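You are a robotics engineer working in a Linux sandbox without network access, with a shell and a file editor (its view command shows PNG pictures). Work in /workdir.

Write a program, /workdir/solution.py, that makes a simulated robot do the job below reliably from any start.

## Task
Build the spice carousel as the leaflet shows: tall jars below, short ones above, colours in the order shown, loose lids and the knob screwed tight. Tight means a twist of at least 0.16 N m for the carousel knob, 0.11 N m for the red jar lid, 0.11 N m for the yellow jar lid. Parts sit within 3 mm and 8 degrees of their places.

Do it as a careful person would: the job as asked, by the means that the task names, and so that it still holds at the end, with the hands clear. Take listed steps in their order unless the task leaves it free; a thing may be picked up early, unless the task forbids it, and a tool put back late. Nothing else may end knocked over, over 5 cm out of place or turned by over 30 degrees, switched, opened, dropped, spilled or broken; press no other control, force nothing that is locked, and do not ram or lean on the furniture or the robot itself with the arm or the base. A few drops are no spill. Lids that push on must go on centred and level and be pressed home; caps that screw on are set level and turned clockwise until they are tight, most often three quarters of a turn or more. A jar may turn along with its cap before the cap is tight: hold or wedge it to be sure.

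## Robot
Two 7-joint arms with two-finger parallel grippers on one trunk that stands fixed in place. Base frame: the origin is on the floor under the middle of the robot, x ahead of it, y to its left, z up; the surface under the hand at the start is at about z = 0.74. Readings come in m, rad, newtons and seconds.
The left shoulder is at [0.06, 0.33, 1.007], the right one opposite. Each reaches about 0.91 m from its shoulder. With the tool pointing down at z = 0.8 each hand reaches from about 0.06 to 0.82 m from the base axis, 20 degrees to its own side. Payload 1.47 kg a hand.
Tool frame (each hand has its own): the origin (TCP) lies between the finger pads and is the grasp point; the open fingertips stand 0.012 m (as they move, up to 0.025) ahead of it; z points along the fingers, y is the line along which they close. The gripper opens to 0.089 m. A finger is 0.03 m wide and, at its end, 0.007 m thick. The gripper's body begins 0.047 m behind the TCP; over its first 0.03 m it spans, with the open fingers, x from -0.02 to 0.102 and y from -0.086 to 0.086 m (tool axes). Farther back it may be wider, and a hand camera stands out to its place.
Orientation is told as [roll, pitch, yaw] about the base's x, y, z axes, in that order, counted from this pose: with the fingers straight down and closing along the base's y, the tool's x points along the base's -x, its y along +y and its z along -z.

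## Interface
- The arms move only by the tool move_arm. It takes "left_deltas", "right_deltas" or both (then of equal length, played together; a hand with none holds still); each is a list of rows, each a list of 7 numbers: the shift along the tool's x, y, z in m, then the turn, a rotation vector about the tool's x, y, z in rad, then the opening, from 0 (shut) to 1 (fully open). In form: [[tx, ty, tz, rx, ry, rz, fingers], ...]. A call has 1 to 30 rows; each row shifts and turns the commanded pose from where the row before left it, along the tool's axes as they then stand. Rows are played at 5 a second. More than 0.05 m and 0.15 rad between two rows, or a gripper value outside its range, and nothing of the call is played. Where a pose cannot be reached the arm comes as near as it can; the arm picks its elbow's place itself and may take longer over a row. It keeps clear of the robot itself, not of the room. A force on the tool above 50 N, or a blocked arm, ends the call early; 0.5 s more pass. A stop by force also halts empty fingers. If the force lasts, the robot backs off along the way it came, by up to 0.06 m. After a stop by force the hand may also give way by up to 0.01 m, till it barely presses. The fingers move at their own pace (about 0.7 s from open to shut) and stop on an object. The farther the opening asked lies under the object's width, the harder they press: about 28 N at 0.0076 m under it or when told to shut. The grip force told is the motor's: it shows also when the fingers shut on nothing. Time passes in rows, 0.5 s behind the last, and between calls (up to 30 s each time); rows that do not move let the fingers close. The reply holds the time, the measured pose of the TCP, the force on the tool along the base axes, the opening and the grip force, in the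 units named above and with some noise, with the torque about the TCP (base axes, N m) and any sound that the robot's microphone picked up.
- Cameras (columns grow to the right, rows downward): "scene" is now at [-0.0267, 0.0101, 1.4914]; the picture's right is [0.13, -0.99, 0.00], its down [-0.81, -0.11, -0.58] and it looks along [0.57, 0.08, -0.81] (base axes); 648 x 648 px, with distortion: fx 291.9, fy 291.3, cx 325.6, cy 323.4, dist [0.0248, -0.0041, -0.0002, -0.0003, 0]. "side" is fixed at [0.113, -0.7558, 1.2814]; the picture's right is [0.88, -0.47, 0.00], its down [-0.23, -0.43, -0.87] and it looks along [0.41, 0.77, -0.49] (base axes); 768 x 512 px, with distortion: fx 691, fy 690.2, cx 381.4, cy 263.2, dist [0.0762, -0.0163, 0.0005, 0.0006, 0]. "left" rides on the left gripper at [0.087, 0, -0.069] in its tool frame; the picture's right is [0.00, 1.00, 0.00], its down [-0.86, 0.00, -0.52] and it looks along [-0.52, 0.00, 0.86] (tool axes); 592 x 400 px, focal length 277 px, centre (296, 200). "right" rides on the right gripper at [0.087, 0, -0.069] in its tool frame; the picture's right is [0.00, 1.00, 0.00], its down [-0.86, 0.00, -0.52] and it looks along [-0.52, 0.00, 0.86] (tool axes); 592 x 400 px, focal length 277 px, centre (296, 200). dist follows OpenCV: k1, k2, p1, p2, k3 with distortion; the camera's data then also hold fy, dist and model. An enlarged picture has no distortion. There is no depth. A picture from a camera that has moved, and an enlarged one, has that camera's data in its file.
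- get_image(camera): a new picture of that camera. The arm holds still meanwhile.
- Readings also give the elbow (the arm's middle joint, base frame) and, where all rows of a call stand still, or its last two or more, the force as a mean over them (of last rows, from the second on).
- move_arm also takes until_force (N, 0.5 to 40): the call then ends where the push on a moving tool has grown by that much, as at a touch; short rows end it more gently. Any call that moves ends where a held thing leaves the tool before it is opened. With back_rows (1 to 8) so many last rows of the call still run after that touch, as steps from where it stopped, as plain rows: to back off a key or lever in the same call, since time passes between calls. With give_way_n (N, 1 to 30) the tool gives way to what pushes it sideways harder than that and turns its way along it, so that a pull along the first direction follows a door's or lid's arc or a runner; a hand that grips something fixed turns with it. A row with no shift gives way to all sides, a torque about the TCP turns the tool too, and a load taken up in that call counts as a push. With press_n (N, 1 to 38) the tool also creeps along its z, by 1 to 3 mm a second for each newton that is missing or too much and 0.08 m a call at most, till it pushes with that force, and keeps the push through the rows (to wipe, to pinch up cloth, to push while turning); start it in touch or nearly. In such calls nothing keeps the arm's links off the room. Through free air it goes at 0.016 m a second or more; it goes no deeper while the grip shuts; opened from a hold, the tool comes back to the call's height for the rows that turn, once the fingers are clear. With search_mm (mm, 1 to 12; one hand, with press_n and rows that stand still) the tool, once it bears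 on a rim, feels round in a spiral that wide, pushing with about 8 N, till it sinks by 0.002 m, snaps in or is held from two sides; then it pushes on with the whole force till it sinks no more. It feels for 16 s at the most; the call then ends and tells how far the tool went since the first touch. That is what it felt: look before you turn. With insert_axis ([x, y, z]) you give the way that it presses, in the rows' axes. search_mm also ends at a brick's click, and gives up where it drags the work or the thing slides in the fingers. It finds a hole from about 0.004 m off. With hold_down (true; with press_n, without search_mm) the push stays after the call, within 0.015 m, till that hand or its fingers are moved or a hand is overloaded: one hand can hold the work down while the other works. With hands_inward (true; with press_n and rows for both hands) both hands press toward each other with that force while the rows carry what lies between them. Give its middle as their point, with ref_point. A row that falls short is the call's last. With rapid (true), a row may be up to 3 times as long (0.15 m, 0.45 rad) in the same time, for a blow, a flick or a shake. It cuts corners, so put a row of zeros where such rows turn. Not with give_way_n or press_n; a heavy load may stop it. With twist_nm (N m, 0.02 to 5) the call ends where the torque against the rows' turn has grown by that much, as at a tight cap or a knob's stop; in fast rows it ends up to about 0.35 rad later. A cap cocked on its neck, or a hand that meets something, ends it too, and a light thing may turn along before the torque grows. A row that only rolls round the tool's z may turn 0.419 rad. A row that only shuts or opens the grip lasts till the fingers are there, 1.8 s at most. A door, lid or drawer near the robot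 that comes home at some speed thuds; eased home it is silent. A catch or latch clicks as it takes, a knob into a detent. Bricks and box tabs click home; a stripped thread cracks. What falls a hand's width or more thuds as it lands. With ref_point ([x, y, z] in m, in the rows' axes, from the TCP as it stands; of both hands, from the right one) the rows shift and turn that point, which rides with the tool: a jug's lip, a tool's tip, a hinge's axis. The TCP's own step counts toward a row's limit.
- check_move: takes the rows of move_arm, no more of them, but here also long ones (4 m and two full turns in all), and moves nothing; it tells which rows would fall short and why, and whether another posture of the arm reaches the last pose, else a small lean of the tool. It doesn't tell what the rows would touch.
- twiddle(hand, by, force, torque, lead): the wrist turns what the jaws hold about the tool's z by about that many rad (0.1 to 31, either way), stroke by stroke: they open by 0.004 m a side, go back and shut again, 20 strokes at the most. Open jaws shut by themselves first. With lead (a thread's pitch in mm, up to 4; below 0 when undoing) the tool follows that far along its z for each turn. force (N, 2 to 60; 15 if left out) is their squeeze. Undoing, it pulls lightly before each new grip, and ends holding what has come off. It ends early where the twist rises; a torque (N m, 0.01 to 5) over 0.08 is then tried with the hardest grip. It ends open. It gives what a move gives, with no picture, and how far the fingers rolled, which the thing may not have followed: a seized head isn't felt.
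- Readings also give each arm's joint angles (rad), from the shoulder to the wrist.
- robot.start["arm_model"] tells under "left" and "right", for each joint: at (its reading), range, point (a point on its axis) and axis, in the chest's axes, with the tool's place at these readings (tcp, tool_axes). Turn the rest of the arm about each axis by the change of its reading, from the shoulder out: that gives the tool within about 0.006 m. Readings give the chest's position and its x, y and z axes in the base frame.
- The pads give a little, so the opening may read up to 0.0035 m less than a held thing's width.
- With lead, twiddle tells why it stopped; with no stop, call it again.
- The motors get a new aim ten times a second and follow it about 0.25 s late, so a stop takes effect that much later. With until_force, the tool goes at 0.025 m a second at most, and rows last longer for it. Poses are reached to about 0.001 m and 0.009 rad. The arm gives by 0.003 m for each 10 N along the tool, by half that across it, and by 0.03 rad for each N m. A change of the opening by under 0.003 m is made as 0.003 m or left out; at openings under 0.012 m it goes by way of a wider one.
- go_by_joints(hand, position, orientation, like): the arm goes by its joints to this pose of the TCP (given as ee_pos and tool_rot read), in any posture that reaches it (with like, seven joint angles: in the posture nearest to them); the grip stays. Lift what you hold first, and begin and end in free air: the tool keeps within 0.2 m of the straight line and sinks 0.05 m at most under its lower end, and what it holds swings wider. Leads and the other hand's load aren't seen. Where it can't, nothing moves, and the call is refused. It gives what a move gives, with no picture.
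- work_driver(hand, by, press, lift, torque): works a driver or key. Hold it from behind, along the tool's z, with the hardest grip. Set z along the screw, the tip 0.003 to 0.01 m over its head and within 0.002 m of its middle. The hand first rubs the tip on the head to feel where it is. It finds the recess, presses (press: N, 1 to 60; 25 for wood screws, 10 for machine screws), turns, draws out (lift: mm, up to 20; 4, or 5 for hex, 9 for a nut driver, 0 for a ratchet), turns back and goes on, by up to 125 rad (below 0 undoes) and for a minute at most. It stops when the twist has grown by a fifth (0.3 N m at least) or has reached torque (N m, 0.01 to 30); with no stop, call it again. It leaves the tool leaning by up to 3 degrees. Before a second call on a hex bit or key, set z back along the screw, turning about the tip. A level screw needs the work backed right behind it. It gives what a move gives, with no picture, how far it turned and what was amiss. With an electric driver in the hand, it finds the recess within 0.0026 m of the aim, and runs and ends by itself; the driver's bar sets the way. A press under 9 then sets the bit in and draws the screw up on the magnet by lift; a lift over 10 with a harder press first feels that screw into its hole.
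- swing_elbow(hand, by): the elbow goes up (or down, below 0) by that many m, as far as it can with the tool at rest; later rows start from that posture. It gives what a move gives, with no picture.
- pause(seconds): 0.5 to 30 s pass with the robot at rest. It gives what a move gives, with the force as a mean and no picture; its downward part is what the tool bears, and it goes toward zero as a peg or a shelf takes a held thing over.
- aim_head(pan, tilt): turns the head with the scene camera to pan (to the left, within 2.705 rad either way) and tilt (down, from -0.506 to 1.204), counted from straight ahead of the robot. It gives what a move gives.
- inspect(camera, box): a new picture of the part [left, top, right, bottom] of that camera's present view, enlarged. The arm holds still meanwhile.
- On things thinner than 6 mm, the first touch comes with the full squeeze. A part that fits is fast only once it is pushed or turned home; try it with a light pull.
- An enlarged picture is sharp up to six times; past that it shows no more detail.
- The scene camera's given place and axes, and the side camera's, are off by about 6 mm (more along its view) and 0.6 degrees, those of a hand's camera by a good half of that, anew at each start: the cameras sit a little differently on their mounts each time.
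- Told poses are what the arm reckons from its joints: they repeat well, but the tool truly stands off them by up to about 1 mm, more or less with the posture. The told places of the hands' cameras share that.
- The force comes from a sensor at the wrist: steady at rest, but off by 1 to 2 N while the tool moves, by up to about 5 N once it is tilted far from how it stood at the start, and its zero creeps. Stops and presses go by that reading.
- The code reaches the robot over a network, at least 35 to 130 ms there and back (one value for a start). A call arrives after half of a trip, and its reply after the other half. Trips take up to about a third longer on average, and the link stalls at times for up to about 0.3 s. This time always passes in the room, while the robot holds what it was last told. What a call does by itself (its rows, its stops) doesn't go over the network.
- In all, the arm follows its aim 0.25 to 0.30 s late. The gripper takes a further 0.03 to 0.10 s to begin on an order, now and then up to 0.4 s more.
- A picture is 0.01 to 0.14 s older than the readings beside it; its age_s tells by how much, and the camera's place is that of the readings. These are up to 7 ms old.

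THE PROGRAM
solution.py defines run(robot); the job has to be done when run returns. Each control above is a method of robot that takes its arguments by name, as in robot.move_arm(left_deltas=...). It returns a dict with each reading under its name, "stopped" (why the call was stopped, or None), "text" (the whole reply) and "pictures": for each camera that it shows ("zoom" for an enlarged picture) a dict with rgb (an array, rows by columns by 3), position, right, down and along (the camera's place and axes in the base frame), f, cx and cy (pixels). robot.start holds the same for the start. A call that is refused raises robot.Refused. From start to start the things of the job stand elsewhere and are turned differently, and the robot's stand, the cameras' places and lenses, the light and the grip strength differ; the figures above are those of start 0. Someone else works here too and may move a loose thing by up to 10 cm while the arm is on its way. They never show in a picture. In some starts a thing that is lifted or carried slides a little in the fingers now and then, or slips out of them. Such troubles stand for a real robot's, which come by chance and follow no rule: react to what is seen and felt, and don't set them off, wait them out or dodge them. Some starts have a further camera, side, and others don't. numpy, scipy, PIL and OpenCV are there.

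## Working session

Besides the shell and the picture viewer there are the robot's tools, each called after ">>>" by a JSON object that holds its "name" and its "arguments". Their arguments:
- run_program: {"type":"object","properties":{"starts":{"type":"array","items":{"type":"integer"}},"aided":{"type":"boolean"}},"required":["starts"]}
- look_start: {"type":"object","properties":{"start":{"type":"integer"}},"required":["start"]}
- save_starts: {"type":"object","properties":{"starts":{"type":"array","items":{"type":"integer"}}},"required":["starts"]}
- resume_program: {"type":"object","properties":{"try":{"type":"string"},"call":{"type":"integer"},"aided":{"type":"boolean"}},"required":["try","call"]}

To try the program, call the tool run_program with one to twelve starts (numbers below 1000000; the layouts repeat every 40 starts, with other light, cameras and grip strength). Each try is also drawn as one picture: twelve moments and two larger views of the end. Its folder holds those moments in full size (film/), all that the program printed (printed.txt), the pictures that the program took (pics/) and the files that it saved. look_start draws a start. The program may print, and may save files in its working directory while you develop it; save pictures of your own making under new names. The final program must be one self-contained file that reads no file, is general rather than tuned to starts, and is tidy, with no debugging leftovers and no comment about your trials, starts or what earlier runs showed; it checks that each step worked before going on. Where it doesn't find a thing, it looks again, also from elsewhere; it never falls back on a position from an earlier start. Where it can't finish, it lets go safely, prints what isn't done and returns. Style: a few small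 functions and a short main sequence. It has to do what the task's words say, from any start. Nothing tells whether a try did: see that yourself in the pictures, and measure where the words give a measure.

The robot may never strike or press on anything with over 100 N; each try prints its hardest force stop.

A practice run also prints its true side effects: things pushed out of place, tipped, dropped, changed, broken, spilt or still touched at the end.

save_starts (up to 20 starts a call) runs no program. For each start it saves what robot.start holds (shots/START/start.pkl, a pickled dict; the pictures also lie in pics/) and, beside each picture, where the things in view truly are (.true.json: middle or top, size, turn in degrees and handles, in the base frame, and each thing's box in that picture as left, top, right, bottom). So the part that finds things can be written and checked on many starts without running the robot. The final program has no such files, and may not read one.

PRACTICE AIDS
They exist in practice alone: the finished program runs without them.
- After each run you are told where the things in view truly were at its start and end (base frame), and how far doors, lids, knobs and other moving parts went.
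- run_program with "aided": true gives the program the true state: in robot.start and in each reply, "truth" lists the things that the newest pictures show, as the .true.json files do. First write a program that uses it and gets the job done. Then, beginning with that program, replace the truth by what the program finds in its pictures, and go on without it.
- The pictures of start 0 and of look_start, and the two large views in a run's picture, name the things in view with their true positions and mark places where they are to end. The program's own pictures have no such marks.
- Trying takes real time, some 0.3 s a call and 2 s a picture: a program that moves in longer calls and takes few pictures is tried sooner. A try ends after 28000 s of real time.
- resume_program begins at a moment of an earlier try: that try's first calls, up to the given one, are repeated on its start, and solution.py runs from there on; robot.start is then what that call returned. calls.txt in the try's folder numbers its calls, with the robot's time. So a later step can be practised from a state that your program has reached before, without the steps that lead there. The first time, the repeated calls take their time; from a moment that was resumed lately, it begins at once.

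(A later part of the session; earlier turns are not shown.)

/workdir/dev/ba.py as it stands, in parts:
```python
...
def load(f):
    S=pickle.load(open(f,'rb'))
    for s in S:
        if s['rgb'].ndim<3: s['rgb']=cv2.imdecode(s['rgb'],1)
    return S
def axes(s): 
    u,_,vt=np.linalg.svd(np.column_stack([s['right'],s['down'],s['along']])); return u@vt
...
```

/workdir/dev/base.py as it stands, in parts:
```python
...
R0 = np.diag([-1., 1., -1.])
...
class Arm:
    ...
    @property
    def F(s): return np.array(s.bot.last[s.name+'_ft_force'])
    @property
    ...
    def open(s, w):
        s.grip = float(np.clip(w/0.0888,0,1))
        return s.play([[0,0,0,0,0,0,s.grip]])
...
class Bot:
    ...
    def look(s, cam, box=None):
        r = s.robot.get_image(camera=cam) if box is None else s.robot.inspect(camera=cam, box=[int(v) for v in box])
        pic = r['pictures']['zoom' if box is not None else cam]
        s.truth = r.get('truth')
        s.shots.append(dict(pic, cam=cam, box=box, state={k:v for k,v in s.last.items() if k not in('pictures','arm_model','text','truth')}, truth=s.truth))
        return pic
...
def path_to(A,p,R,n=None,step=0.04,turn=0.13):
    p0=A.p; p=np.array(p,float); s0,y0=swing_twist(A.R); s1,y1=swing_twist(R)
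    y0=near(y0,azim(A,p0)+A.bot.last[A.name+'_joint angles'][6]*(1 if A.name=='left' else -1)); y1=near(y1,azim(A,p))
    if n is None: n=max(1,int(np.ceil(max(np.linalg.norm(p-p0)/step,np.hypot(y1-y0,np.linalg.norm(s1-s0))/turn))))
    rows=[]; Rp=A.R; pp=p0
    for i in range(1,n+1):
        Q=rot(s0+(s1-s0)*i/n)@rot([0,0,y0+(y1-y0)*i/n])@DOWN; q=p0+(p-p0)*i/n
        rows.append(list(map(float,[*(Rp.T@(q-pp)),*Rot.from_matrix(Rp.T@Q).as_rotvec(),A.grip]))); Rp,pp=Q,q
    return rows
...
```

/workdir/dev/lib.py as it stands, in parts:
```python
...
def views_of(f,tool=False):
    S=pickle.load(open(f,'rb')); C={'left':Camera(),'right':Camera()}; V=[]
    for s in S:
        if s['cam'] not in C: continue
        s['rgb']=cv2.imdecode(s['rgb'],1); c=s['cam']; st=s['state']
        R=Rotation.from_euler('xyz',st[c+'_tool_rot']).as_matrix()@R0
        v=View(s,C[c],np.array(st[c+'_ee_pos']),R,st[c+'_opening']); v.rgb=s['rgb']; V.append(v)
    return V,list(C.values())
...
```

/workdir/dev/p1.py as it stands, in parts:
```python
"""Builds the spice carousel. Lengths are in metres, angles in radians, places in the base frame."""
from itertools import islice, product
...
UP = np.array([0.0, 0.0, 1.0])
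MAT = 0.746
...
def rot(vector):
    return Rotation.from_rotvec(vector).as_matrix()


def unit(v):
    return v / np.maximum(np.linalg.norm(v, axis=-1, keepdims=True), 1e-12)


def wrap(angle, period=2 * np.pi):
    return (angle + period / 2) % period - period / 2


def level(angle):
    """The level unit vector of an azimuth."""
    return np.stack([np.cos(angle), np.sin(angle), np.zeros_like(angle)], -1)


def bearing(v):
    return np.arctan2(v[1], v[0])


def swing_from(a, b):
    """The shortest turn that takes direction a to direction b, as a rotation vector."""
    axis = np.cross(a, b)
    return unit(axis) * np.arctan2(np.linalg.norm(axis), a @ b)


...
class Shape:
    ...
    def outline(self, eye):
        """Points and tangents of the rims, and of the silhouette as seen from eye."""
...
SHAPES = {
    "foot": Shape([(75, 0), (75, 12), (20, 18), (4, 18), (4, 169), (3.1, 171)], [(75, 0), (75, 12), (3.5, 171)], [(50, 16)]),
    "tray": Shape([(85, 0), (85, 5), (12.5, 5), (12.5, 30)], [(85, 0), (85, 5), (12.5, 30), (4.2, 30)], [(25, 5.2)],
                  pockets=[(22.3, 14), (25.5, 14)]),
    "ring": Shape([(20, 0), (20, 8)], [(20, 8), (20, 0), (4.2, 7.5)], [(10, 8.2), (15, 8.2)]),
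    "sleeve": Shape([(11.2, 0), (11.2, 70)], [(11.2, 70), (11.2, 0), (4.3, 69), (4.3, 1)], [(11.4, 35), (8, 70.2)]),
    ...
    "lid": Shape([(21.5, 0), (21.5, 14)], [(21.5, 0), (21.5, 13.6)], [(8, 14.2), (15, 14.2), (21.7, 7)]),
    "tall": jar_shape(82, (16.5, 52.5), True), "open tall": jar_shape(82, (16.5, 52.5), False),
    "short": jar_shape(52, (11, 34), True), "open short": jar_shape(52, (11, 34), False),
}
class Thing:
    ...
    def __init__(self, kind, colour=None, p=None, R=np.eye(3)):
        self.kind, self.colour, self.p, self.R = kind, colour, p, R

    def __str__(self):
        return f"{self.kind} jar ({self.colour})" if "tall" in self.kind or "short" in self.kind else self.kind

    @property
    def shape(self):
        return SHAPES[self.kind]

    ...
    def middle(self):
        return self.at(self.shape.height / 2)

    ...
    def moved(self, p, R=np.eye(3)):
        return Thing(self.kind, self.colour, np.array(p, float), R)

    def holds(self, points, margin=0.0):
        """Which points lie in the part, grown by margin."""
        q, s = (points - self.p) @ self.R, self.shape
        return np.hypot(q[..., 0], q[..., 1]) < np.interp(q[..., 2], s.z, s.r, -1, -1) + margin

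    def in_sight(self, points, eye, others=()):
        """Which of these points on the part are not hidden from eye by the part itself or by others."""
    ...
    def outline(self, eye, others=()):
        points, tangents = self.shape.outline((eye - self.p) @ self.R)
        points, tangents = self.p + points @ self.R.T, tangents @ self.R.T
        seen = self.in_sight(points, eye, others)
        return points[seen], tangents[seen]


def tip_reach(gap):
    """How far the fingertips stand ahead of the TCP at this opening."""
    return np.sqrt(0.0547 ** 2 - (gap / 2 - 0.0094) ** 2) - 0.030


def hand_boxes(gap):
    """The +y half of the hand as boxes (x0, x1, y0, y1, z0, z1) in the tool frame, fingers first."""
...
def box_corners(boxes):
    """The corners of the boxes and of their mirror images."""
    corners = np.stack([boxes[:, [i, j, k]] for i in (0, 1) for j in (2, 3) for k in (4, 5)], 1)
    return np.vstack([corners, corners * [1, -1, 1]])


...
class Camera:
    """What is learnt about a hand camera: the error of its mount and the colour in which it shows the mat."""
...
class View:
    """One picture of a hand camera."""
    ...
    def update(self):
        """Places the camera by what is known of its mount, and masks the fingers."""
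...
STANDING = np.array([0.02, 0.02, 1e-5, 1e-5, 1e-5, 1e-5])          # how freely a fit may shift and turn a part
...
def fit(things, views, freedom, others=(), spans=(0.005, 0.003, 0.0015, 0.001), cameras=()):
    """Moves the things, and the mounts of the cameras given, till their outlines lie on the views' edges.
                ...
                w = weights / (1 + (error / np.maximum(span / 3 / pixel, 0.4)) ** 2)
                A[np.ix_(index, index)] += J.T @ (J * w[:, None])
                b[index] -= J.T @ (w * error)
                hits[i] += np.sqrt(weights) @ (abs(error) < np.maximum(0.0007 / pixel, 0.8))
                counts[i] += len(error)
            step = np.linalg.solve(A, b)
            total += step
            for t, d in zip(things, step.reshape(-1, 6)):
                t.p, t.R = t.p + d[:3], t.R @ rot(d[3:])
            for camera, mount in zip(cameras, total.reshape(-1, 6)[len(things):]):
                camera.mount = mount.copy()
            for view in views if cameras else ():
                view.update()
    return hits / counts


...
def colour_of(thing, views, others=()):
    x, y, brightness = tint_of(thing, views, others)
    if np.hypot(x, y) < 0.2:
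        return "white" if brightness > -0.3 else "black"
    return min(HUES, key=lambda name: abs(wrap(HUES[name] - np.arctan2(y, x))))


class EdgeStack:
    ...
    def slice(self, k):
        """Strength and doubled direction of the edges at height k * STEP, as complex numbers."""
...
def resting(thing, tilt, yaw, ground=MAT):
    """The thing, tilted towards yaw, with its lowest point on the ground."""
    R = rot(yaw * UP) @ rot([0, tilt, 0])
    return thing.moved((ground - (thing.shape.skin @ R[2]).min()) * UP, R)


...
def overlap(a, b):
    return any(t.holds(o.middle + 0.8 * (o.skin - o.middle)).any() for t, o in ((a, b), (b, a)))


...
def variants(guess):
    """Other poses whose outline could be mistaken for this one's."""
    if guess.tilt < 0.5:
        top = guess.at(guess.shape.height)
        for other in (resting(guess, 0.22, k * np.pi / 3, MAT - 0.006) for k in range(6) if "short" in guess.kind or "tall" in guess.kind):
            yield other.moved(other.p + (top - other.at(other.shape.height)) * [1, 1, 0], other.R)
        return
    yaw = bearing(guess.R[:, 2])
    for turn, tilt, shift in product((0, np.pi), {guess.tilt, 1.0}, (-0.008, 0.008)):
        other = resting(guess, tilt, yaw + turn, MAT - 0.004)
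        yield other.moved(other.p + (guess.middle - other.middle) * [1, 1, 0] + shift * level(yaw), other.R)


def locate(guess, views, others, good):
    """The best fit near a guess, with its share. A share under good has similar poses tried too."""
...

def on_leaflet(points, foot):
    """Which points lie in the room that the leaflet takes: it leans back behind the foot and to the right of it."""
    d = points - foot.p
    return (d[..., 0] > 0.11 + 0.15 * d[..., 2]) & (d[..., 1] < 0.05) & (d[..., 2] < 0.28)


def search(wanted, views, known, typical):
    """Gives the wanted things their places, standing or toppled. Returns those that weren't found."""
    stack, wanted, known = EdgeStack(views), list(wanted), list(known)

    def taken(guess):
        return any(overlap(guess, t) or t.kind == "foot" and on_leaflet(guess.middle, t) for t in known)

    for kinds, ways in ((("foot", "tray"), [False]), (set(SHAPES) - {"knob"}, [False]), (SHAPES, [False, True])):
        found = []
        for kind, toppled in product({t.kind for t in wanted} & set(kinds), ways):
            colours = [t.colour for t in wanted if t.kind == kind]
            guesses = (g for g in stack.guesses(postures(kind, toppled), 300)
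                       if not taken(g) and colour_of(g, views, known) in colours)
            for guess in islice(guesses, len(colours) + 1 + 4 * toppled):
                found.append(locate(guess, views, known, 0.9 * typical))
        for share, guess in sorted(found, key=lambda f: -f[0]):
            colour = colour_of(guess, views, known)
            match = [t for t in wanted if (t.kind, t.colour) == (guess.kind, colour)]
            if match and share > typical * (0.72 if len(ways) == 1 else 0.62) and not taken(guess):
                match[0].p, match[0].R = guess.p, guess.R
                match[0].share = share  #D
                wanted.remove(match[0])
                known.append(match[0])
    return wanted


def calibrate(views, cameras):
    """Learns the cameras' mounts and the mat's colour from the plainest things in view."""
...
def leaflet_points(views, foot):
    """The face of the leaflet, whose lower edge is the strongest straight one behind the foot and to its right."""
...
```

```bash
cd /workdir/dev; python3 - <<'E'
s=open('p1.py').read()
s=s.replace('''        self.kind, self.colour, self.p, self.R = kind, colour, p, R
''','''        self.kind, self.colour, self.p, self.R = kind, colour, p, R
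        self.riders = []
''')
s=s.replace('''    def holds(self, points, margin=0.0):''','''    def place(self, p, R):
        """Gives the part a new pose; what rides on it goes along."""
        for rider in self.riders:
            rider.place(p + R @ self.R.T @ (rider.p - self.p), R @ self.R.T @ rider.R)
        self.p, self.R = p, R

    def holds(self, points, margin=0.0):''')
s=s.replace('''        seen = self.in_sight(points, eye, others)
        return points[seen], tangents[seen]
''','''        seen = self.in_sight(points, eye, others)
        pieces = [(points[seen], tangents[seen])] + [jar.outline(eye, others) for jar in self.riders]
        return tuple(np.vstack(piece) for piece in zip(*pieces))
''')
s=s.replace("t.p, t.R = t.p + d[:3], t.R @ rot(d[3:])","t.place(t.p + d[:3], t.R @ rot(d[3:]))")
s=s.replace('''        return f"{self.kind} jar ({self.colour})" if "tall" in self.kind or "short" in self.kind else self.kind
''','''        return f"{self.colour} {self.kind}" + " jar" * self.is_jar

    @property
    def is_jar(self):
        return self.kind.endswith(("tall", "short"))
''').replace('''if "short" in guess.kind or "tall" in guess.kind''','if guess.is_jar')
a=s.index('def on_leaflet('); b=s.index('def search(')
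s=s[:a]+s[b:]
s=s.replace("def search(wanted, views, known, typical):","def search(wanted, views, known, typical, leaflet=None):")
s=s.replace('''        return any(overlap(guess, t) or t.kind == "foot" and on_leaflet(guess.middle, t) for t in known)
''','''        behind = leaflet is not None and guess.middle[0] > leaflet[0, 0] and guess.middle[1] < leaflet[:, 1].max()
        return behind or any(overlap(guess, t) for t in known)
''')
s=s.replace('''    for kinds, ways in ((("foot", "tray"), [False]), (set(SHAPES) - {"knob"}, [False]), (SHAPES, [False, True])):''','''    for kinds, ways in ((set(SHAPES) - {"knob"}, [False]), (SHAPES, [False, True])):''')
open('p1.py','w').write(s)
E
cat > p2.py <<'E'
# ---------------------------------------------------------------- the arms

OPEN = 0.0888
TOOL_AT_ZERO = np.diag([-1.0, 1.0, -1.0])


class Trouble(Exception):
    """A step didn't go as planned."""


def attitude(heading, tilt):
    """The camera stands towards heading; the fingers lean that way by tilt (camera up), or away (camera low)."""
    return rot(heading * UP) @ rot([0, -tilt, 0]) @ np.diag([1.0, -1.0, -1.0])


def heading_of(R):
    return bearing(-R[:, 1]) - np.pi / 2


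def shifted(pose, by):
    return pose[0] + by, pose[1]


def swung(pose, centre, angle):
    """The pose turned about the vertical through centre."""
    return centre + rot(angle * UP) @ (pose[0] - centre), rot(angle * UP) @ pose[1]


def arc(pose, centre, angle, rise=0.0, step=0.08):
    return [shifted(swung(pose, centre, angle * t), rise * t * UP)
            for t in np.linspace(0, 1, int(abs(angle) / step) + 2)[1:]]


def line(start, end, turn=None):
    """Poses from start to end, one to a row. The heading changes by turn, or else the short way round."""
    (p0, R0), (p1, R1) = start, end
    turn = wrap(heading_of(R1) - heading_of(R0)) if turn is None else turn
    rest = Rotation.from_matrix(R0.T @ rot(-turn * UP) @ R1).as_rotvec()
    count = int(max(np.linalg.norm(p1 - p0) / 0.035, (abs(turn) + np.linalg.norm(rest)) / 0.14)) + 1
    return [(p0 + t * (p1 - p0), rot(t * turn * UP) @ R0 @ rot(t * rest)) for t in np.linspace(0, 1, count + 1)[1:]]


class Arm:
    """One arm with its gripper and camera. Poses are pairs (TCP, tool axes)."""

    def __init__(self, robot, readings, name):
        self.robot, self.readings, self.name = robot, readings, name
        self.side = 1 if name == "left" else -1
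        self.shoulder = np.array([0.06, 0.33 * self.side, 1.007])
        self.rest = np.array([0.36, 0.54 * self.side, 1.07]), attitude(0.3 * self.side, 0.4)
        self.camera, self.opening, self.load, self.hold = Camera(), OPEN, None, None

    def __getitem__(self, reading):
        return np.array(self.readings[f"{self.name}_{reading}"])

    @property
    def pose(self):
        return self["ee_pos"], Rotation.from_euler("xyz", self["tool_rot"]).as_matrix() @ TOOL_AT_ZERO

    @property
    def gap(self):
        return float(self["opening"])

    def roll(self, pose):
        """The heading of a pose against the direction from the shoulder: about the angle of the last joint."""
        return wrap(heading_of(pose[1]) - bearing(pose[0] - self.shoulder))

    def wrist(self, pose):
        """The middle of the wrist, which stands off the tool's axis towards the shoulder."""
        on_axis = pose[0] - 0.2467 * pose[1][:, 2]
        return on_axis + 0.076 * unit(np.cross(pose[1][:, 2], np.cross(self.shoulder - on_axis, pose[1][:, 2])))

    def slack(self, pose):
        """How much farther the arm could stretch at this pose."""
        return 0.649 - np.linalg.norm(self.wrist(pose) - self.shoulder)

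    def flight(self, start, end):
        """As line, but turning the way that keeps the last joint within its range."""
        roll = self.roll(start)
        if np.allclose(start[0], self.pose[0], atol=0.15) and abs(roll) > 2.4:
            joint = self["joint angles"][6] * self.side
            roll = joint + wrap(roll - joint)
        return line(start, end, self.roll(end) - roll + bearing(end[0] - self.shoulder) - bearing(start[0] - self.shoulder))

    def rows(self, poses):
        return [[*map(float, R.T @ (q - p)), *map(float, Rotation.from_matrix(R.T @ Q).as_rotvec()), self.opening / OPEN]
                for (p, R), (q, Q) in zip([self.pose, *poses], poses)]

    def reaches(self, poses):
        """Asks the robot whether it can follow these poses."""
        poses = poses[::-(len(poses) // 30 + 1)][::-1]
        try:
            text = self.robot.check_move(**{f"{self.name}_deltas": self.rows(poses)})["text"]
        except self.robot.Refused:
            return False
        if "every row is in reach" not in text: log("   check:", text[:230])  #D
        return "every row is in reach" in text

    def play(self, poses, expect_stop=False, **options):
        """Follows the poses and comes to rest. Tells whether the move was stopped."""
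        rows = self.rows(poses) + [[0.0] * 6 + [self.opening / OPEN]] * 2
        for i in range(0, len(rows), 30):
            reply = self.robot.move_arm(**{f"{self.name}_deltas": rows[i:i + 30]}, **options)
            self.readings.update(reply)
            note(self, reply)  #D
            if reply["stopped"] and not expect_stop:
                raise Trouble(f"the {self.name} arm was stopped: {reply['stopped']}")
            if reply["stopped"]:
                return True
        return False

    def go(self, pose, **options):
        return self.play(line(self.pose, pose), **options)

    def settle_at(self, pose):
        """Goes to a pose near by, and again while it stands off it."""
        for _ in range(3):
            self.go(pose)
            off = np.linalg.norm(self.pose[0] - pose[0])
            if off < 0.0004:
                return
        if off > 0.003:
            raise Trouble(f"the {self.name} arm falls short")

    def touch(self, pose, force=6):
        """Goes slowly towards a pose. Tells whether it met something."""
        return self.go(pose, expect_stop=True, until_force=force)

    def fingers(self, opening):
        self.opening = min(opening, OPEN)
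        self.play([self.pose])

    def grip(self, width):
        self.fingers(0.0)
        if not -0.005 < self.gap - width < 0.0025:
            raise Trouble(f"the {self.name} hand closed to {self.gap:.4f} m, not on something {width:.4f} m wide")

    def look(self):
        picture = self.robot.get_image(camera=self.name)["pictures"][self.name]
        view = View(picture, self.camera, *self.pose, self.gap)
        keep(view, picture)  #D
        return view


# ---------------------------------------------------------------- planning

class Hold:
    """A way to have a thing in the hand: its pose (p, R) in the tool frame, and its width between the pads."""

    def __init__(self, p, R, width):
        self.p, self.R, self.width = p, R, width

    def tool(self, thing, spin):
        """The tool's pose for a thing that stands so, the hand being turned round the thing's axis by spin."""
        R = thing.R @ rot(spin * UP) @ self.R.T
        return thing.p - R @ self.p, R

    def carried(self, thing, pose):
        return thing.moved(pose[0] + pose[1] @ self.p, pose[1] @ self.R)


def pinch(height, tilt, width, depth, x=0.0):
    """The pads meet the thing's axis at that height, depth behind the fingertips and x off their middle."""
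    R = attitude(0, tilt).T
    return Hold(np.array([x, 0, tip_reach(width) - depth]) - height * R[:, 2], R, width)


def jar_holds(height):
    return ([pinch(height - 0.016, tilt, 0.042, 0.008, 0.007) for tilt in (0.35, 0.55, 0.15, 0.75)]
            + [pinch(height - 0.016, tilt, 0.042, 0.008) for tilt in (-0.75, -1.0, 1.0)]
            + [pinch(0.55 * height, tilt, 0.042, 0.007) for tilt in (0.8, -0.8, 1.57, -1.57)])


HOLDS = {
    "ring": [pinch(0.0047, 0.66, 0.040, 0.003, -0.012), pinch(0.004, 0.0, 0.040, 0.0025)],
    "tray": [pinch(0.019, tilt, 0.025, 0.003, -0.012) for tilt in (0.66, 0.8)],
    "sleeve": [pinch(0.060, tilt, 0.0224, 0.003, -0.012) for tilt in (0.66, 0.8)]
    + [pinch(0.06, 0.0, 0.0224, 0.008), pinch(0.055, 0.8, 0.0224, 0.0), pinch(0.035, 1.57, 0.0224, 0.006)],
    "lid": [pinch(0.007, tilt, 0.043, 0.002, x) for tilt, x in ((0.0, 0.002), (0.15, 0.002), (0.3, -0.002), (0.66, -0.008))],
    "knob": [pinch(0.0475, tilt, 0.033, 0.007) for tilt in (0.78, 0.55, 0.3, 1.47, -1.47)]
    + [Hold(np.array([0, -0.03, tip_reach(0.06) - 0.006]), rot([-np.pi / 2, 0, 0]) @ rot(np.pi / 2 * UP), 0.060)],
    "tall": jar_holds(0.082), "open tall": jar_holds(0.082), "short": jar_holds(0.052), "open short": jar_holds(0.052),
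}
SPINS = np.arange(24) * np.pi / 12
ROOM_NEEDED = np.array([1.5, 1.5, 3, 3, 4, 5, 8, 6, 6, 6, 10]) / 1000     # by each box of the hand


def room(pose, gap, points):
    """How far each point is from the hand, in multiples of the room that is needed there (3 at most)."""
    q, boxes = (points - pose[0]) @ pose[1], hand_boxes(gap)
    q[:, 1] = abs(q[:, 1])
    near = (abs(q[:, 0] - 0.02) < 0.115) & (q[:, 1] < 0.1) & (q[:, 2] < 0.035)
    d = np.maximum(boxes[:, None, 0::2] - q[near], q[near] - boxes[:, None, 1::2])
    result = np.full(len(points), 3.0)
    result[near] = np.minimum((np.linalg.norm(np.maximum(d, 0), axis=2) / ROOM_NEEDED[:, None]).min(0), 3)
    return result


def hand_skin(pose, gap):
    """Points along the edges of the hand's boxes."""
    corners = box_corners(hand_boxes(gap))
    edges = [corners[:, i] * t + corners[:, i | bit] * (1 - t)
             for bit in (1, 2, 4) for i in range(8) if not i & bit for t in np.linspace(0, 1, 7)]
    return pose[0] + np.vstack(edges) @ pose[1].T


class Obstacles:
    """Points on all that a hand may run into, each with its owner if that could be moved away."""

    def __init__(self, fixed, loose):
        self.loose = list(loose)
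        pieces = [fixed] + [t.skin for t in self.loose]
        self.points, self.owners = np.vstack(pieces), np.repeat(np.arange(len(pieces)) - 1, [len(p) for p in pieces])

    def judge(self, arm, poses, gap, ground=MAT):
        """The cost of taking these poses (infinite where they can't be taken) and the things in the way."""
        slack = min(arm.slack(pose) for pose in poses)
        if slack < 0.006:
            return np.inf, []
        rooms, corners = np.full(len(self.points), 3.0), box_corners(hand_boxes(gap))
        for pose in poses:
            wrist = arm.wrist(pose)
            heights = (pose[0][2] + corners @ pose[1][2]).min(1).reshape(2, -1) - ground
            if heights[:, :2].min() < 0 or heights[:, 2:].min() < 0.007 or wrist[2] < ground + 0.08:
                return np.inf, []
            off_wrist = (np.linalg.norm(self.points - wrist, axis=1) - 0.055) / 0.01
            rooms = np.minimum(rooms, np.minimum(room(pose, gap, self.points), off_wrist))
        blockers = set(self.owners[rooms < 1])
        if -1 in blockers:
            return np.inf, []
        least = rooms[~np.isin(self.owners, list(blockers))].min()
        roll = max(abs(arm.roll(pose)) for pose in poses)
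        cost = 0.3 * (3 - least) + 20 * max(0.04 - slack, 0) + 0.4 * (roll / np.pi) ** 2 + 1.5 * len(blockers)
        return cost, [self.loose[i] for i in sorted(blockers)]

    def passable(self, poses, gap, arm):
        """Whether the hand and what it carries pass all with room to spare."""
        for pose in poses:
            if room(pose, gap, self.points).min() < 3:
                return False
            if arm.load:
                skin = arm.hold.carried(arm.load, pose).skin
                centre = (skin.min(0) + skin.max(0))[:2] / 2
                under = np.linalg.norm(self.points[:, :2] - centre, axis=1) < np.linalg.norm(skin[:, :2] - centre, axis=1).max() + 0.015
                if skin[:, 2].min() < self.points[under, 2].max(initial=MAT) + 0.012:
                    return False
        return True


class Seat:
    """Where a thing is to go: offset from a base part, in that part's axes. From entry above, it is led in."""

    def __init__(self, base, offset=(0, 0, 0), entry=0.015, holds=slice(None)):
        self.base, self.offset, self.entry, self.holds = base, np.array(offset, float), entry, holds

    def ghost(self, thing):
        return thing.moved(self.base.p + self.base.R @ self.offset, self.base.R)


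Stance = namedtuple("Stance", "cost spin pose blockers")
Way = namedtuple("Way", "cost arm hold take put")


def stances(arm, hold, thing, gap, obstacles, spins=SPINS, rise=0.05):
    """The best ways for the hand to stand round a thing."""
    found, ground = [], min(MAT, thing.skin[:, 2].min()) - 0.0002
    for spin in spins:
        pose = hold.tool(thing, spin)
        if pose[1][2, 2] < -0.4 and abs(pose[1][2, 1]) < 0.3 and arm.slack(shifted(pose, rise * UP)) > 0.004:
            cost, blockers = obstacles.judge(arm, [pose], gap, ground)
            found += [Stance(cost + 2 * abs(pose[1][2, 1]), spin, pose, blockers)] * int(cost < np.inf)
    return sorted(found, key=lambda s: s.cost)[:3]


E
cat > p3.py <<'E'
# ---------------------------------------------------------------- the job

SURVEY = ((0.50, 0.30, -2.2, 0.2), (0.56, 0.36, -1.3, 0.55), (0.60, 0.17, -0.2, 0.55),
          (0.44, 0.17, 0.0, 0.55), (0.45, 0.42, 0.1, 0.55), (0.60, 0.38, 1.0, 0.55))   # x, y, heading, tilt
ON_ROD = np.array([0.005, 0.005, 0.001, 0.02, 0.02, 1e-5])
IN_HAND = np.array([0.003, 0.003, 0.003, 0.05, 0.05, 1e-5])
ROD_TOP = 0.171


class Bench:
    """What stands where on the table, and how the two arms get things from place to place."""

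    def __init__(self, robot, foot, things):
        self.robot, self.readings = robot, dict(robot.start)
        self.arms = [Arm(robot, self.readings, name) for name in ("left", "right")]
        self.foot, self.loose, self.built = foot, list(things), [foot]
        self.typical = self.leaflet = self.clutter = self.area = None

    @property
    def things(self):
        return self.built + self.loose

    def obstacles(self, fixed=(), without=()):
        fixed = [t for t in (*self.built, *fixed) if t not in without]
        return Obstacles(np.vstack([self.leaflet, self.clutter] + [t.skin for t in fixed]),
                         [t for t in self.loose if t not in (*fixed, *without)])

    # ------------------------------------------------------------ looking

    def sweep(self, shift):
        """Takes pictures of the whole table with both hands."""
        views = []
        for x, y, heading, tilt in SURVEY:
            for arm in self.arms:
                arm.opening = OPEN
                pose = np.array([x + shift, 0.04 + y * arm.side + shift, 1.05]), attitude(heading * arm.side, tilt)
                arm.play(arm.flight(arm.pose, pose))
            views += [arm.look() for arm in self.arms]
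        return views

    def first_survey(self):
        views = [arm.look() for arm in self.arms]
        cameras, missing = [arm.camera for arm in self.arms], self.things
        for shift in (0.0, 0.04, -0.04):
            views += self.sweep(shift)
            self.typical = calibrate(views, cameras)
            large = [t for t in self.things if t.kind in ("foot", "tray")]
            if not search(large, views, [], self.typical):
                self.leaflet = leaflet_points(views, self.foot)
                missing = search([t for t in self.loose if t not in large], views, large, self.typical, self.leaflet)
            if not missing:
                break
        else:
            raise Trouble("can't find the " + ", the ".join(map(str, missing)))
        standing = [t for t in self.things if t.tilt < 0.01]
        fit(standing, views, STANDING, self.things, (0.002, 0.001), cameras)
        self.area = cv2.convexHull(np.float32([t.p[:2] for t in standing]))
        self.mark_clutter()

    def mark_clutter(self):
        """Past the table's left side stand other people's things: keep above them."""
        edge = max(self.foot.p[1] + 0.49, *(t.skin[:, 1].max() + 0.004 for t in self.loose))
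        self.clutter = np.mgrid[0.3:0.9:0.012, 0:0.25:0.012, 0:1].reshape(3, -1).T + [0, edge, MAT + 0.04]

    def resurvey(self):
        """Looks for all loose things afresh."""
        views, missing = [], self.loose
        for shift in (0.0, 0.04, -0.04):
            views += self.sweep(shift)
            self.check_carousel(views)
            missing = [t for t in missing if not self.confirm(t, views)]
            missing = search(missing, views, [t for t in self.things if t not in missing], self.typical, self.leaflet)
            if not missing:
                return
        raise Trouble("can't find the " + ", the ".join(map(str, missing)))

    def confirm(self, thing, views):
        """Refits a loose thing where it is thought to be. Tells whether it is there."""
        others = [t for t in self.things if t is not thing]
        share, found = locate(thing, views, others, 0.8 * self.typical)
        log("   confirm", thing, round(share / self.typical, 2), (found.middle - thing.middle) * 1000, round(found.tilt, 3), colour_of(found, views, others))  #D
        if share < 0.6 * self.typical or colour_of(found, views, others) != thing.colour:
            return False
        thing.place(found.p, found.R)
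        return True

    def check_carousel(self, views, base=None):
        """Refits the top tray with its jars, or the foot before there is one, and then base. Tells whether it is there."""
        trays = [t for t in self.built if t.kind == "tray"]
        top = base if base in trays else (trays or [self.foot])[-1]
        for part in [top] + [base] * (base not in (None, top)):
            before = part.p
            share = fit([part], views, STANDING if part is self.foot else ON_ROD, self.things)[0]
            log("   carousel", part, round(share / self.typical, 2), (part.p - before) * 1000, part.R[:, 2], round(bearing(part.R[:, 0]), 3))  #D
            if share < 0.4 * self.typical:
                return False
            for other in self.built if not part.is_jar else ():
                if not other.is_jar:
                    other.place(np.r_[part.p[:2], other.p[2]], other.R)
        return True

    # ------------------------------------------------------------ moving

    def route(self, arm, start, end):
        """Poses that lead from start to end as low as it is safe to go."""
        obstacles = self.obstacles(without=[arm.load])
        gap = max(arm.opening, arm.gap)
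        for top in np.arange(min(start[0][2], end[0][2]), 1.12, 0.015):
            a, b = (shifted(pose, max(top - pose[0][2], 0) * UP) for pose in (start, end))
            flight = arm.flight(a, b)
            if obstacles.passable([a, *flight], gap, arm):
                break
        return line(start, a) * (a[0][2] > start[0][2]) + flight + line(b, end) * (b[0][2] > end[0][2])

    def travel(self, arm, pose):
        arm.play(self.route(arm, arm.pose, pose))
        arm.settle_at(pose)

    def park(self, arm):
        if np.linalg.norm(arm.pose[0] - arm.rest[0]) > 0.02:
            arm.play(self.route(arm, arm.pose, arm.rest))

    def partner(self, arm):
        return self.arms[arm is self.arms[0]]

    def ways(self, thing, seat, arms=None):
        """Ways to take a thing and set it on a seat, best first."""
        ghost, found = seat.ghost(thing), []
        here, there = self.obstacles(fixed=[thing]), self.obstacles(without=[thing])
        squatters = [t for t in self.loose if t is not thing and ghost.moved(ghost.p * [1, 1, 0] + MAT * UP, ghost.R).holds(t.skin, 0.003).any()]
        for (rank, hold), arm in product(enumerate(HOLDS[thing.kind][seat.holds]), arms or self.arms):
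            takes = stances(arm, hold, thing, hold.width + 0.013, here)
            puts = takes and stances(arm, hold, ghost, hold.width + 0.006, there, rise=seat.entry)
            found += [Way(take.cost + put.cost + 0.04 * rank, arm, hold, take, put._replace(blockers=put.blockers + squatters))
                      for take, put in product(takes, puts)]
        return sorted(found, key=lambda way: way.cost)

    def workable(self, ways, seat):
        """The first of these ways that the robot says it can follow."""
        for way in ways[:20]:
            arm = way.arm
            stops = [shifted(way.take.pose, 0.05 * UP), way.take.pose, shifted(way.take.pose, 0.08 * UP),
                     shifted(way.put.pose, seat.entry * UP), way.put.pose]
            self.park(self.partner(arm))
            if arm.reaches([pose for a, b in zip([arm.pose, *stops], stops) for pose in arm.flight(a, b)]):
                return way

    def free_spots(self, thing, keep_clear):
        """Places on the mat for a thing to wait, the roomiest and handiest first."""
        others = np.vstack([t.skin[::3] for t in self.things if t is not thing] + [self.leaflet[::19]] + keep_clear)
        others = others[others[:, 2] < MAT + 0.1, :2]
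        radius, scored = thing.shape.r.max(), []
        for spot in np.mgrid[0.36:0.86:0.02, -0.4:0.5:0.02].reshape(2, -1).T:
            free = np.linalg.norm(others - spot, axis=1).min() - radius
            if free > 0.015 and cv2.pointPolygonTest(self.area, tuple(spot), True) > radius - 0.01 \
                    and np.linalg.norm(spot - self.foot.p[:2]) > 0.125 + radius:
                scored.append((min(free, 0.05) - 0.08 * np.linalg.norm(spot - [0.5, 0.3 * thing.p[1]]), spot))
        spots = []
        for _, spot in sorted(scored, key=lambda s: -s[0]):
            if all(np.linalg.norm(spot - s) > 0.05 for s in spots) and np.linalg.norm(spot - thing.p[:2]) > 0.03:
                spots.append(spot)
        return spots[:12]

    def set_aside(self, thing, seat=None, keep_clear=(), depth=0):
        """Moves a thing to a free spot, from which it can go on to seat if that is given."""
        def leads_on(ghost):
            self.loose[self.loose.index(thing)] = ghost
            upright = Seat(resting(ghost, 0, 0).moved(np.r_[ghost.middle[:2], MAT]))
            ways = self.ways(ghost, seat) or ghost.tilt > 0.5 and self.ways(ghost, upright)
            self.loose[self.loose.index(ghost)] = thing
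            return bool(ways)

        poses = [resting(thing, 0, 0)]
        if thing.tilt > 0.5:
            poses += [resting(thing, 1.47 if thing.kind == "knob" else 1.57, yaw) for yaw in (np.pi, 2.4, -2.4)]
        for crowded, spot, pose in product((False, True), self.free_spots(thing, list(keep_clear)), poses):
            stop = Seat(pose.moved(pose.p + np.r_[spot - pose.middle[:2], 0], pose.R))
            if not any(stop.base.holds(t.skin, 0.01).any() for t in self.things if t is not thing):
                ways = [w for w in self.ways(thing, stop) if not w.put.blockers and (crowded and depth < 2 or not w.take.blockers)]
                if ways and (seat is None or leads_on(stop.base)) and (way := self.workable(ways, stop)):
                    log("set aside", thing, thing.middle, "->", stop.base.middle, round(stop.base.tilt, 1))  #D
                    if way.take.blockers:
                        return self.set_aside(way.take.blockers[0], None, [hand_skin(way.take.pose, OPEN), *keep_clear], depth + 1)
                    return self.carry(thing, stop, way)
        raise Trouble(f"no way to move the {thing}")

    def prepare(self, thing, seat):
        """Makes a way from the thing to its seat, setting it or other things aside where need be."""
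        for _ in range(8):
            way = self.workable(self.ways(thing, seat), seat)
            if way is None:
                self.set_aside(thing, seat)
            elif blockers := way.take.blockers + way.put.blockers:
                self.set_aside(blockers[0], None, [hand_skin(s.pose, OPEN) for s in (way.take, way.put)])
            else:
                return way
        raise Trouble(f"no way to bring the {thing}")

    def take(self, thing, way):
        """Takes the thing up after a close look. Returns False, with the hand empty, if it has to be planned anew."""
        arm, hold = way.arm, way.hold
        log("take", thing, thing.middle, arm.name, "hold", HOLDS[thing.kind].index(hold), "head", round(heading_of(way.take.pose[1]), 2), "cost", round(way.take.cost, 2), round(way.put.cost, 2))  #D
        arm.opening, views = OPEN, []
        if thing.tilt > 0.01:
            for turn in (-0.5, 0.5):
                R = attitude(bearing(thing.p - arm.shoulder) + turn, 0.55)
                self.travel(arm, (thing.middle + 0.11 * UP - 0.06 * level(heading_of(R)), R))
                views.append(arm.look())
        self.travel(arm, shifted(way.take.pose, 0.06 * UP))
        views.append(arm.look())
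        if not self.confirm(thing, views[::-1]):
            raise Trouble(f"the {thing} isn't where it was")
        spins = SPINS[0] + heading_of(thing.R.T @ way.take.pose[1] @ hold.R @ attitude(0, 0)) + np.array([0, -0.13, 0.13, -0.26, 0.26])
        found = [s for s in stances(arm, hold, thing, hold.width + 0.011, self.obstacles(fixed=[thing]), spins) if not s.blockers]
        if not found:
            return False
        pose = found[0].pose
        arm.opening = hold.width + 0.012
        arm.settle_at(shifted(pose, 0.035 * UP))
        if arm.touch(pose) and arm.pose[0][2] > pose[0][2] + 0.003:
            raise Trouble(f"the hand met something on its way down to the {thing}")
        arm.settle_at(pose)
        arm.grip(hold.width)
        (p, R), ideal = arm.pose, hold.carried(thing, pose)
        arm.load, arm.hold = thing, Hold((ideal.p - p) @ R * [1, 0, 1] + hold.p * [0, 1, 0], R.T @ ideal.R, hold.width)
        arm.origin = pose
        arm.go(shifted(arm.pose, 0.03 * UP))
        return True

    def check_load(self, arm, view):
        """Measures how the thing lies in the hand."""
        if arm.gap < arm.hold.width - 0.005:
            raise Trouble(f"the {arm.load} has slipped out of the hand")
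        held, (p, R) = arm.hold.carried(arm.load, arm.pose), arm.pose
        expected = held.moved(held.p, held.R)
        share = fit([held], [view], IN_HAND)[0]
        log("   in hand", round(share / self.typical, 2), (held.p - expected.p) @ R * 1000, swing_from(expected.R[:, 2], held.R[:, 2]) @ R)  #D
        return held

    def lower(self, arm, seat, spin):
        """Leads the held thing down on to its seat after a close look, and leaves the fingers shut."""
        thing = arm.load
        for _ in range(4):
            above = shifted(arm.hold.tool(seat.ghost(thing), spin), seat.entry * UP)
            aside = (thing.shape.r.max() + 0.03) * level(bearing(above[0] - arm.shoulder) + arm.side * 2.0)
            self.travel(arm, self.clear_above(arm, shifted(above, 0.015 * UP + aside * (seat.base in self.built))))
            view = arm.look()
            held = self.check_load(arm, view)
            if seat.base in self.built:
                self.built.append(held)
                self.loose.remove(thing)
                there = self.check_carousel([view], seat.base)
                self.built.remove(held)
                self.loose.append(thing)
                if not there:
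                    raise Trouble("the carousel isn't where it was")
            pose = arm.hold.tool(seat.ghost(thing), spin)
            self.travel(arm, shifted(pose, seat.entry * UP))
            met = arm.touch(shifted(pose, -0.002 * UP), 7)
            high = arm.pose[0][2] - pose[0][2]
            log("   lowered", met, round(high * 1000, 1), arm["ft_force"])  #D
            if high < 0.003:
                return
            arm.go(shifted(pose, (seat.entry + 0.01) * UP))
        raise Trouble(f"the {thing} doesn't go on to its seat")

    def clear_above(self, arm, pose):
        obstacles = self.obstacles(without=[arm.load])
        while not obstacles.passable([pose], arm.gap, arm) and pose[0][2] < 1.1:
            pose = shifted(pose, 0.01 * UP)
        return pose

    def release(self, arm, width):
        """Opens the fingers a little and lifts the hand clear."""
        arm.fingers(width + 0.006)
        if arm.load:
            left = arm.hold.carried(arm.load, arm.pose)
            arm.load.place(left.p, left.R)
        arm.load = None
        arm.touch(shifted(arm.pose, 0.03 * UP), 10)
        arm.go(self.clear_above(arm, shifted(arm.pose, 0.03 * UP)))
        arm.fingers(OPEN)

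    def carry(self, thing, seat, way):
        """Takes the thing to a free spot."""
        if self.take(thing, way):
            self.lower(way.arm, seat, way.put.spin)
            self.release(way.arm, way.hold.width)
            thing.place(seat.base.p, seat.base.R)
            if not self.confirm(thing, [way.arm.look()]):
                raise Trouble(f"the {thing} didn't stay where it was put")

    def bring(self, thing, seat):
        """Takes the thing and sets it on its seat. Returns the arm, which still holds it."""
        for _ in range(4):
            way = self.prepare(thing, seat)
            if self.take(thing, way):
                self.lower(way.arm, seat, way.put.spin)
                return way.arm
        raise Trouble(f"can't get hold of the {thing}")
E
```

```text
(no output)
```

```bash
cd /workdir; ls; ls dev
```

```text
dev
pics
runs
shots
solution.py
start0
a.png
b.png
ba.py
base.py
e1.py
e10.py
e2.py
e3.py
e4.py
e5.py
e6.py
e7.py
e8.py
e9.py
ef.py
hm.py
last.sh
lay0.pkl
lay13.pkl
lay14.pkl
lay24.pkl
lay29.pkl
lay3.pkl
lay31.pkl
lay33.pkl
lay34.pkl
lay36.pkl
lay4.pkl
leaf0.pkl
leaf13.pkl
leaf14.pkl
leaf24.pkl
leaf29.pkl
leaf3.pkl
leaf31.pkl
leaf33.pkl
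leaf34.pkl
leaf36.pkl
leaf4.pkl
lib.py
m0.png
m1.png
m2.png
m3.png
mont.py
mount0.pkl
mount13.pkl
mount14.pkl
mount24.pkl
mount29.pkl
mount3.pkl
mount33.pkl
mount34.pkl
mount36.pkl
o1.txt
o2.txt
p1.py
p2.py
p3.py
s1.py
t.py
t2.py
x0.npy
```

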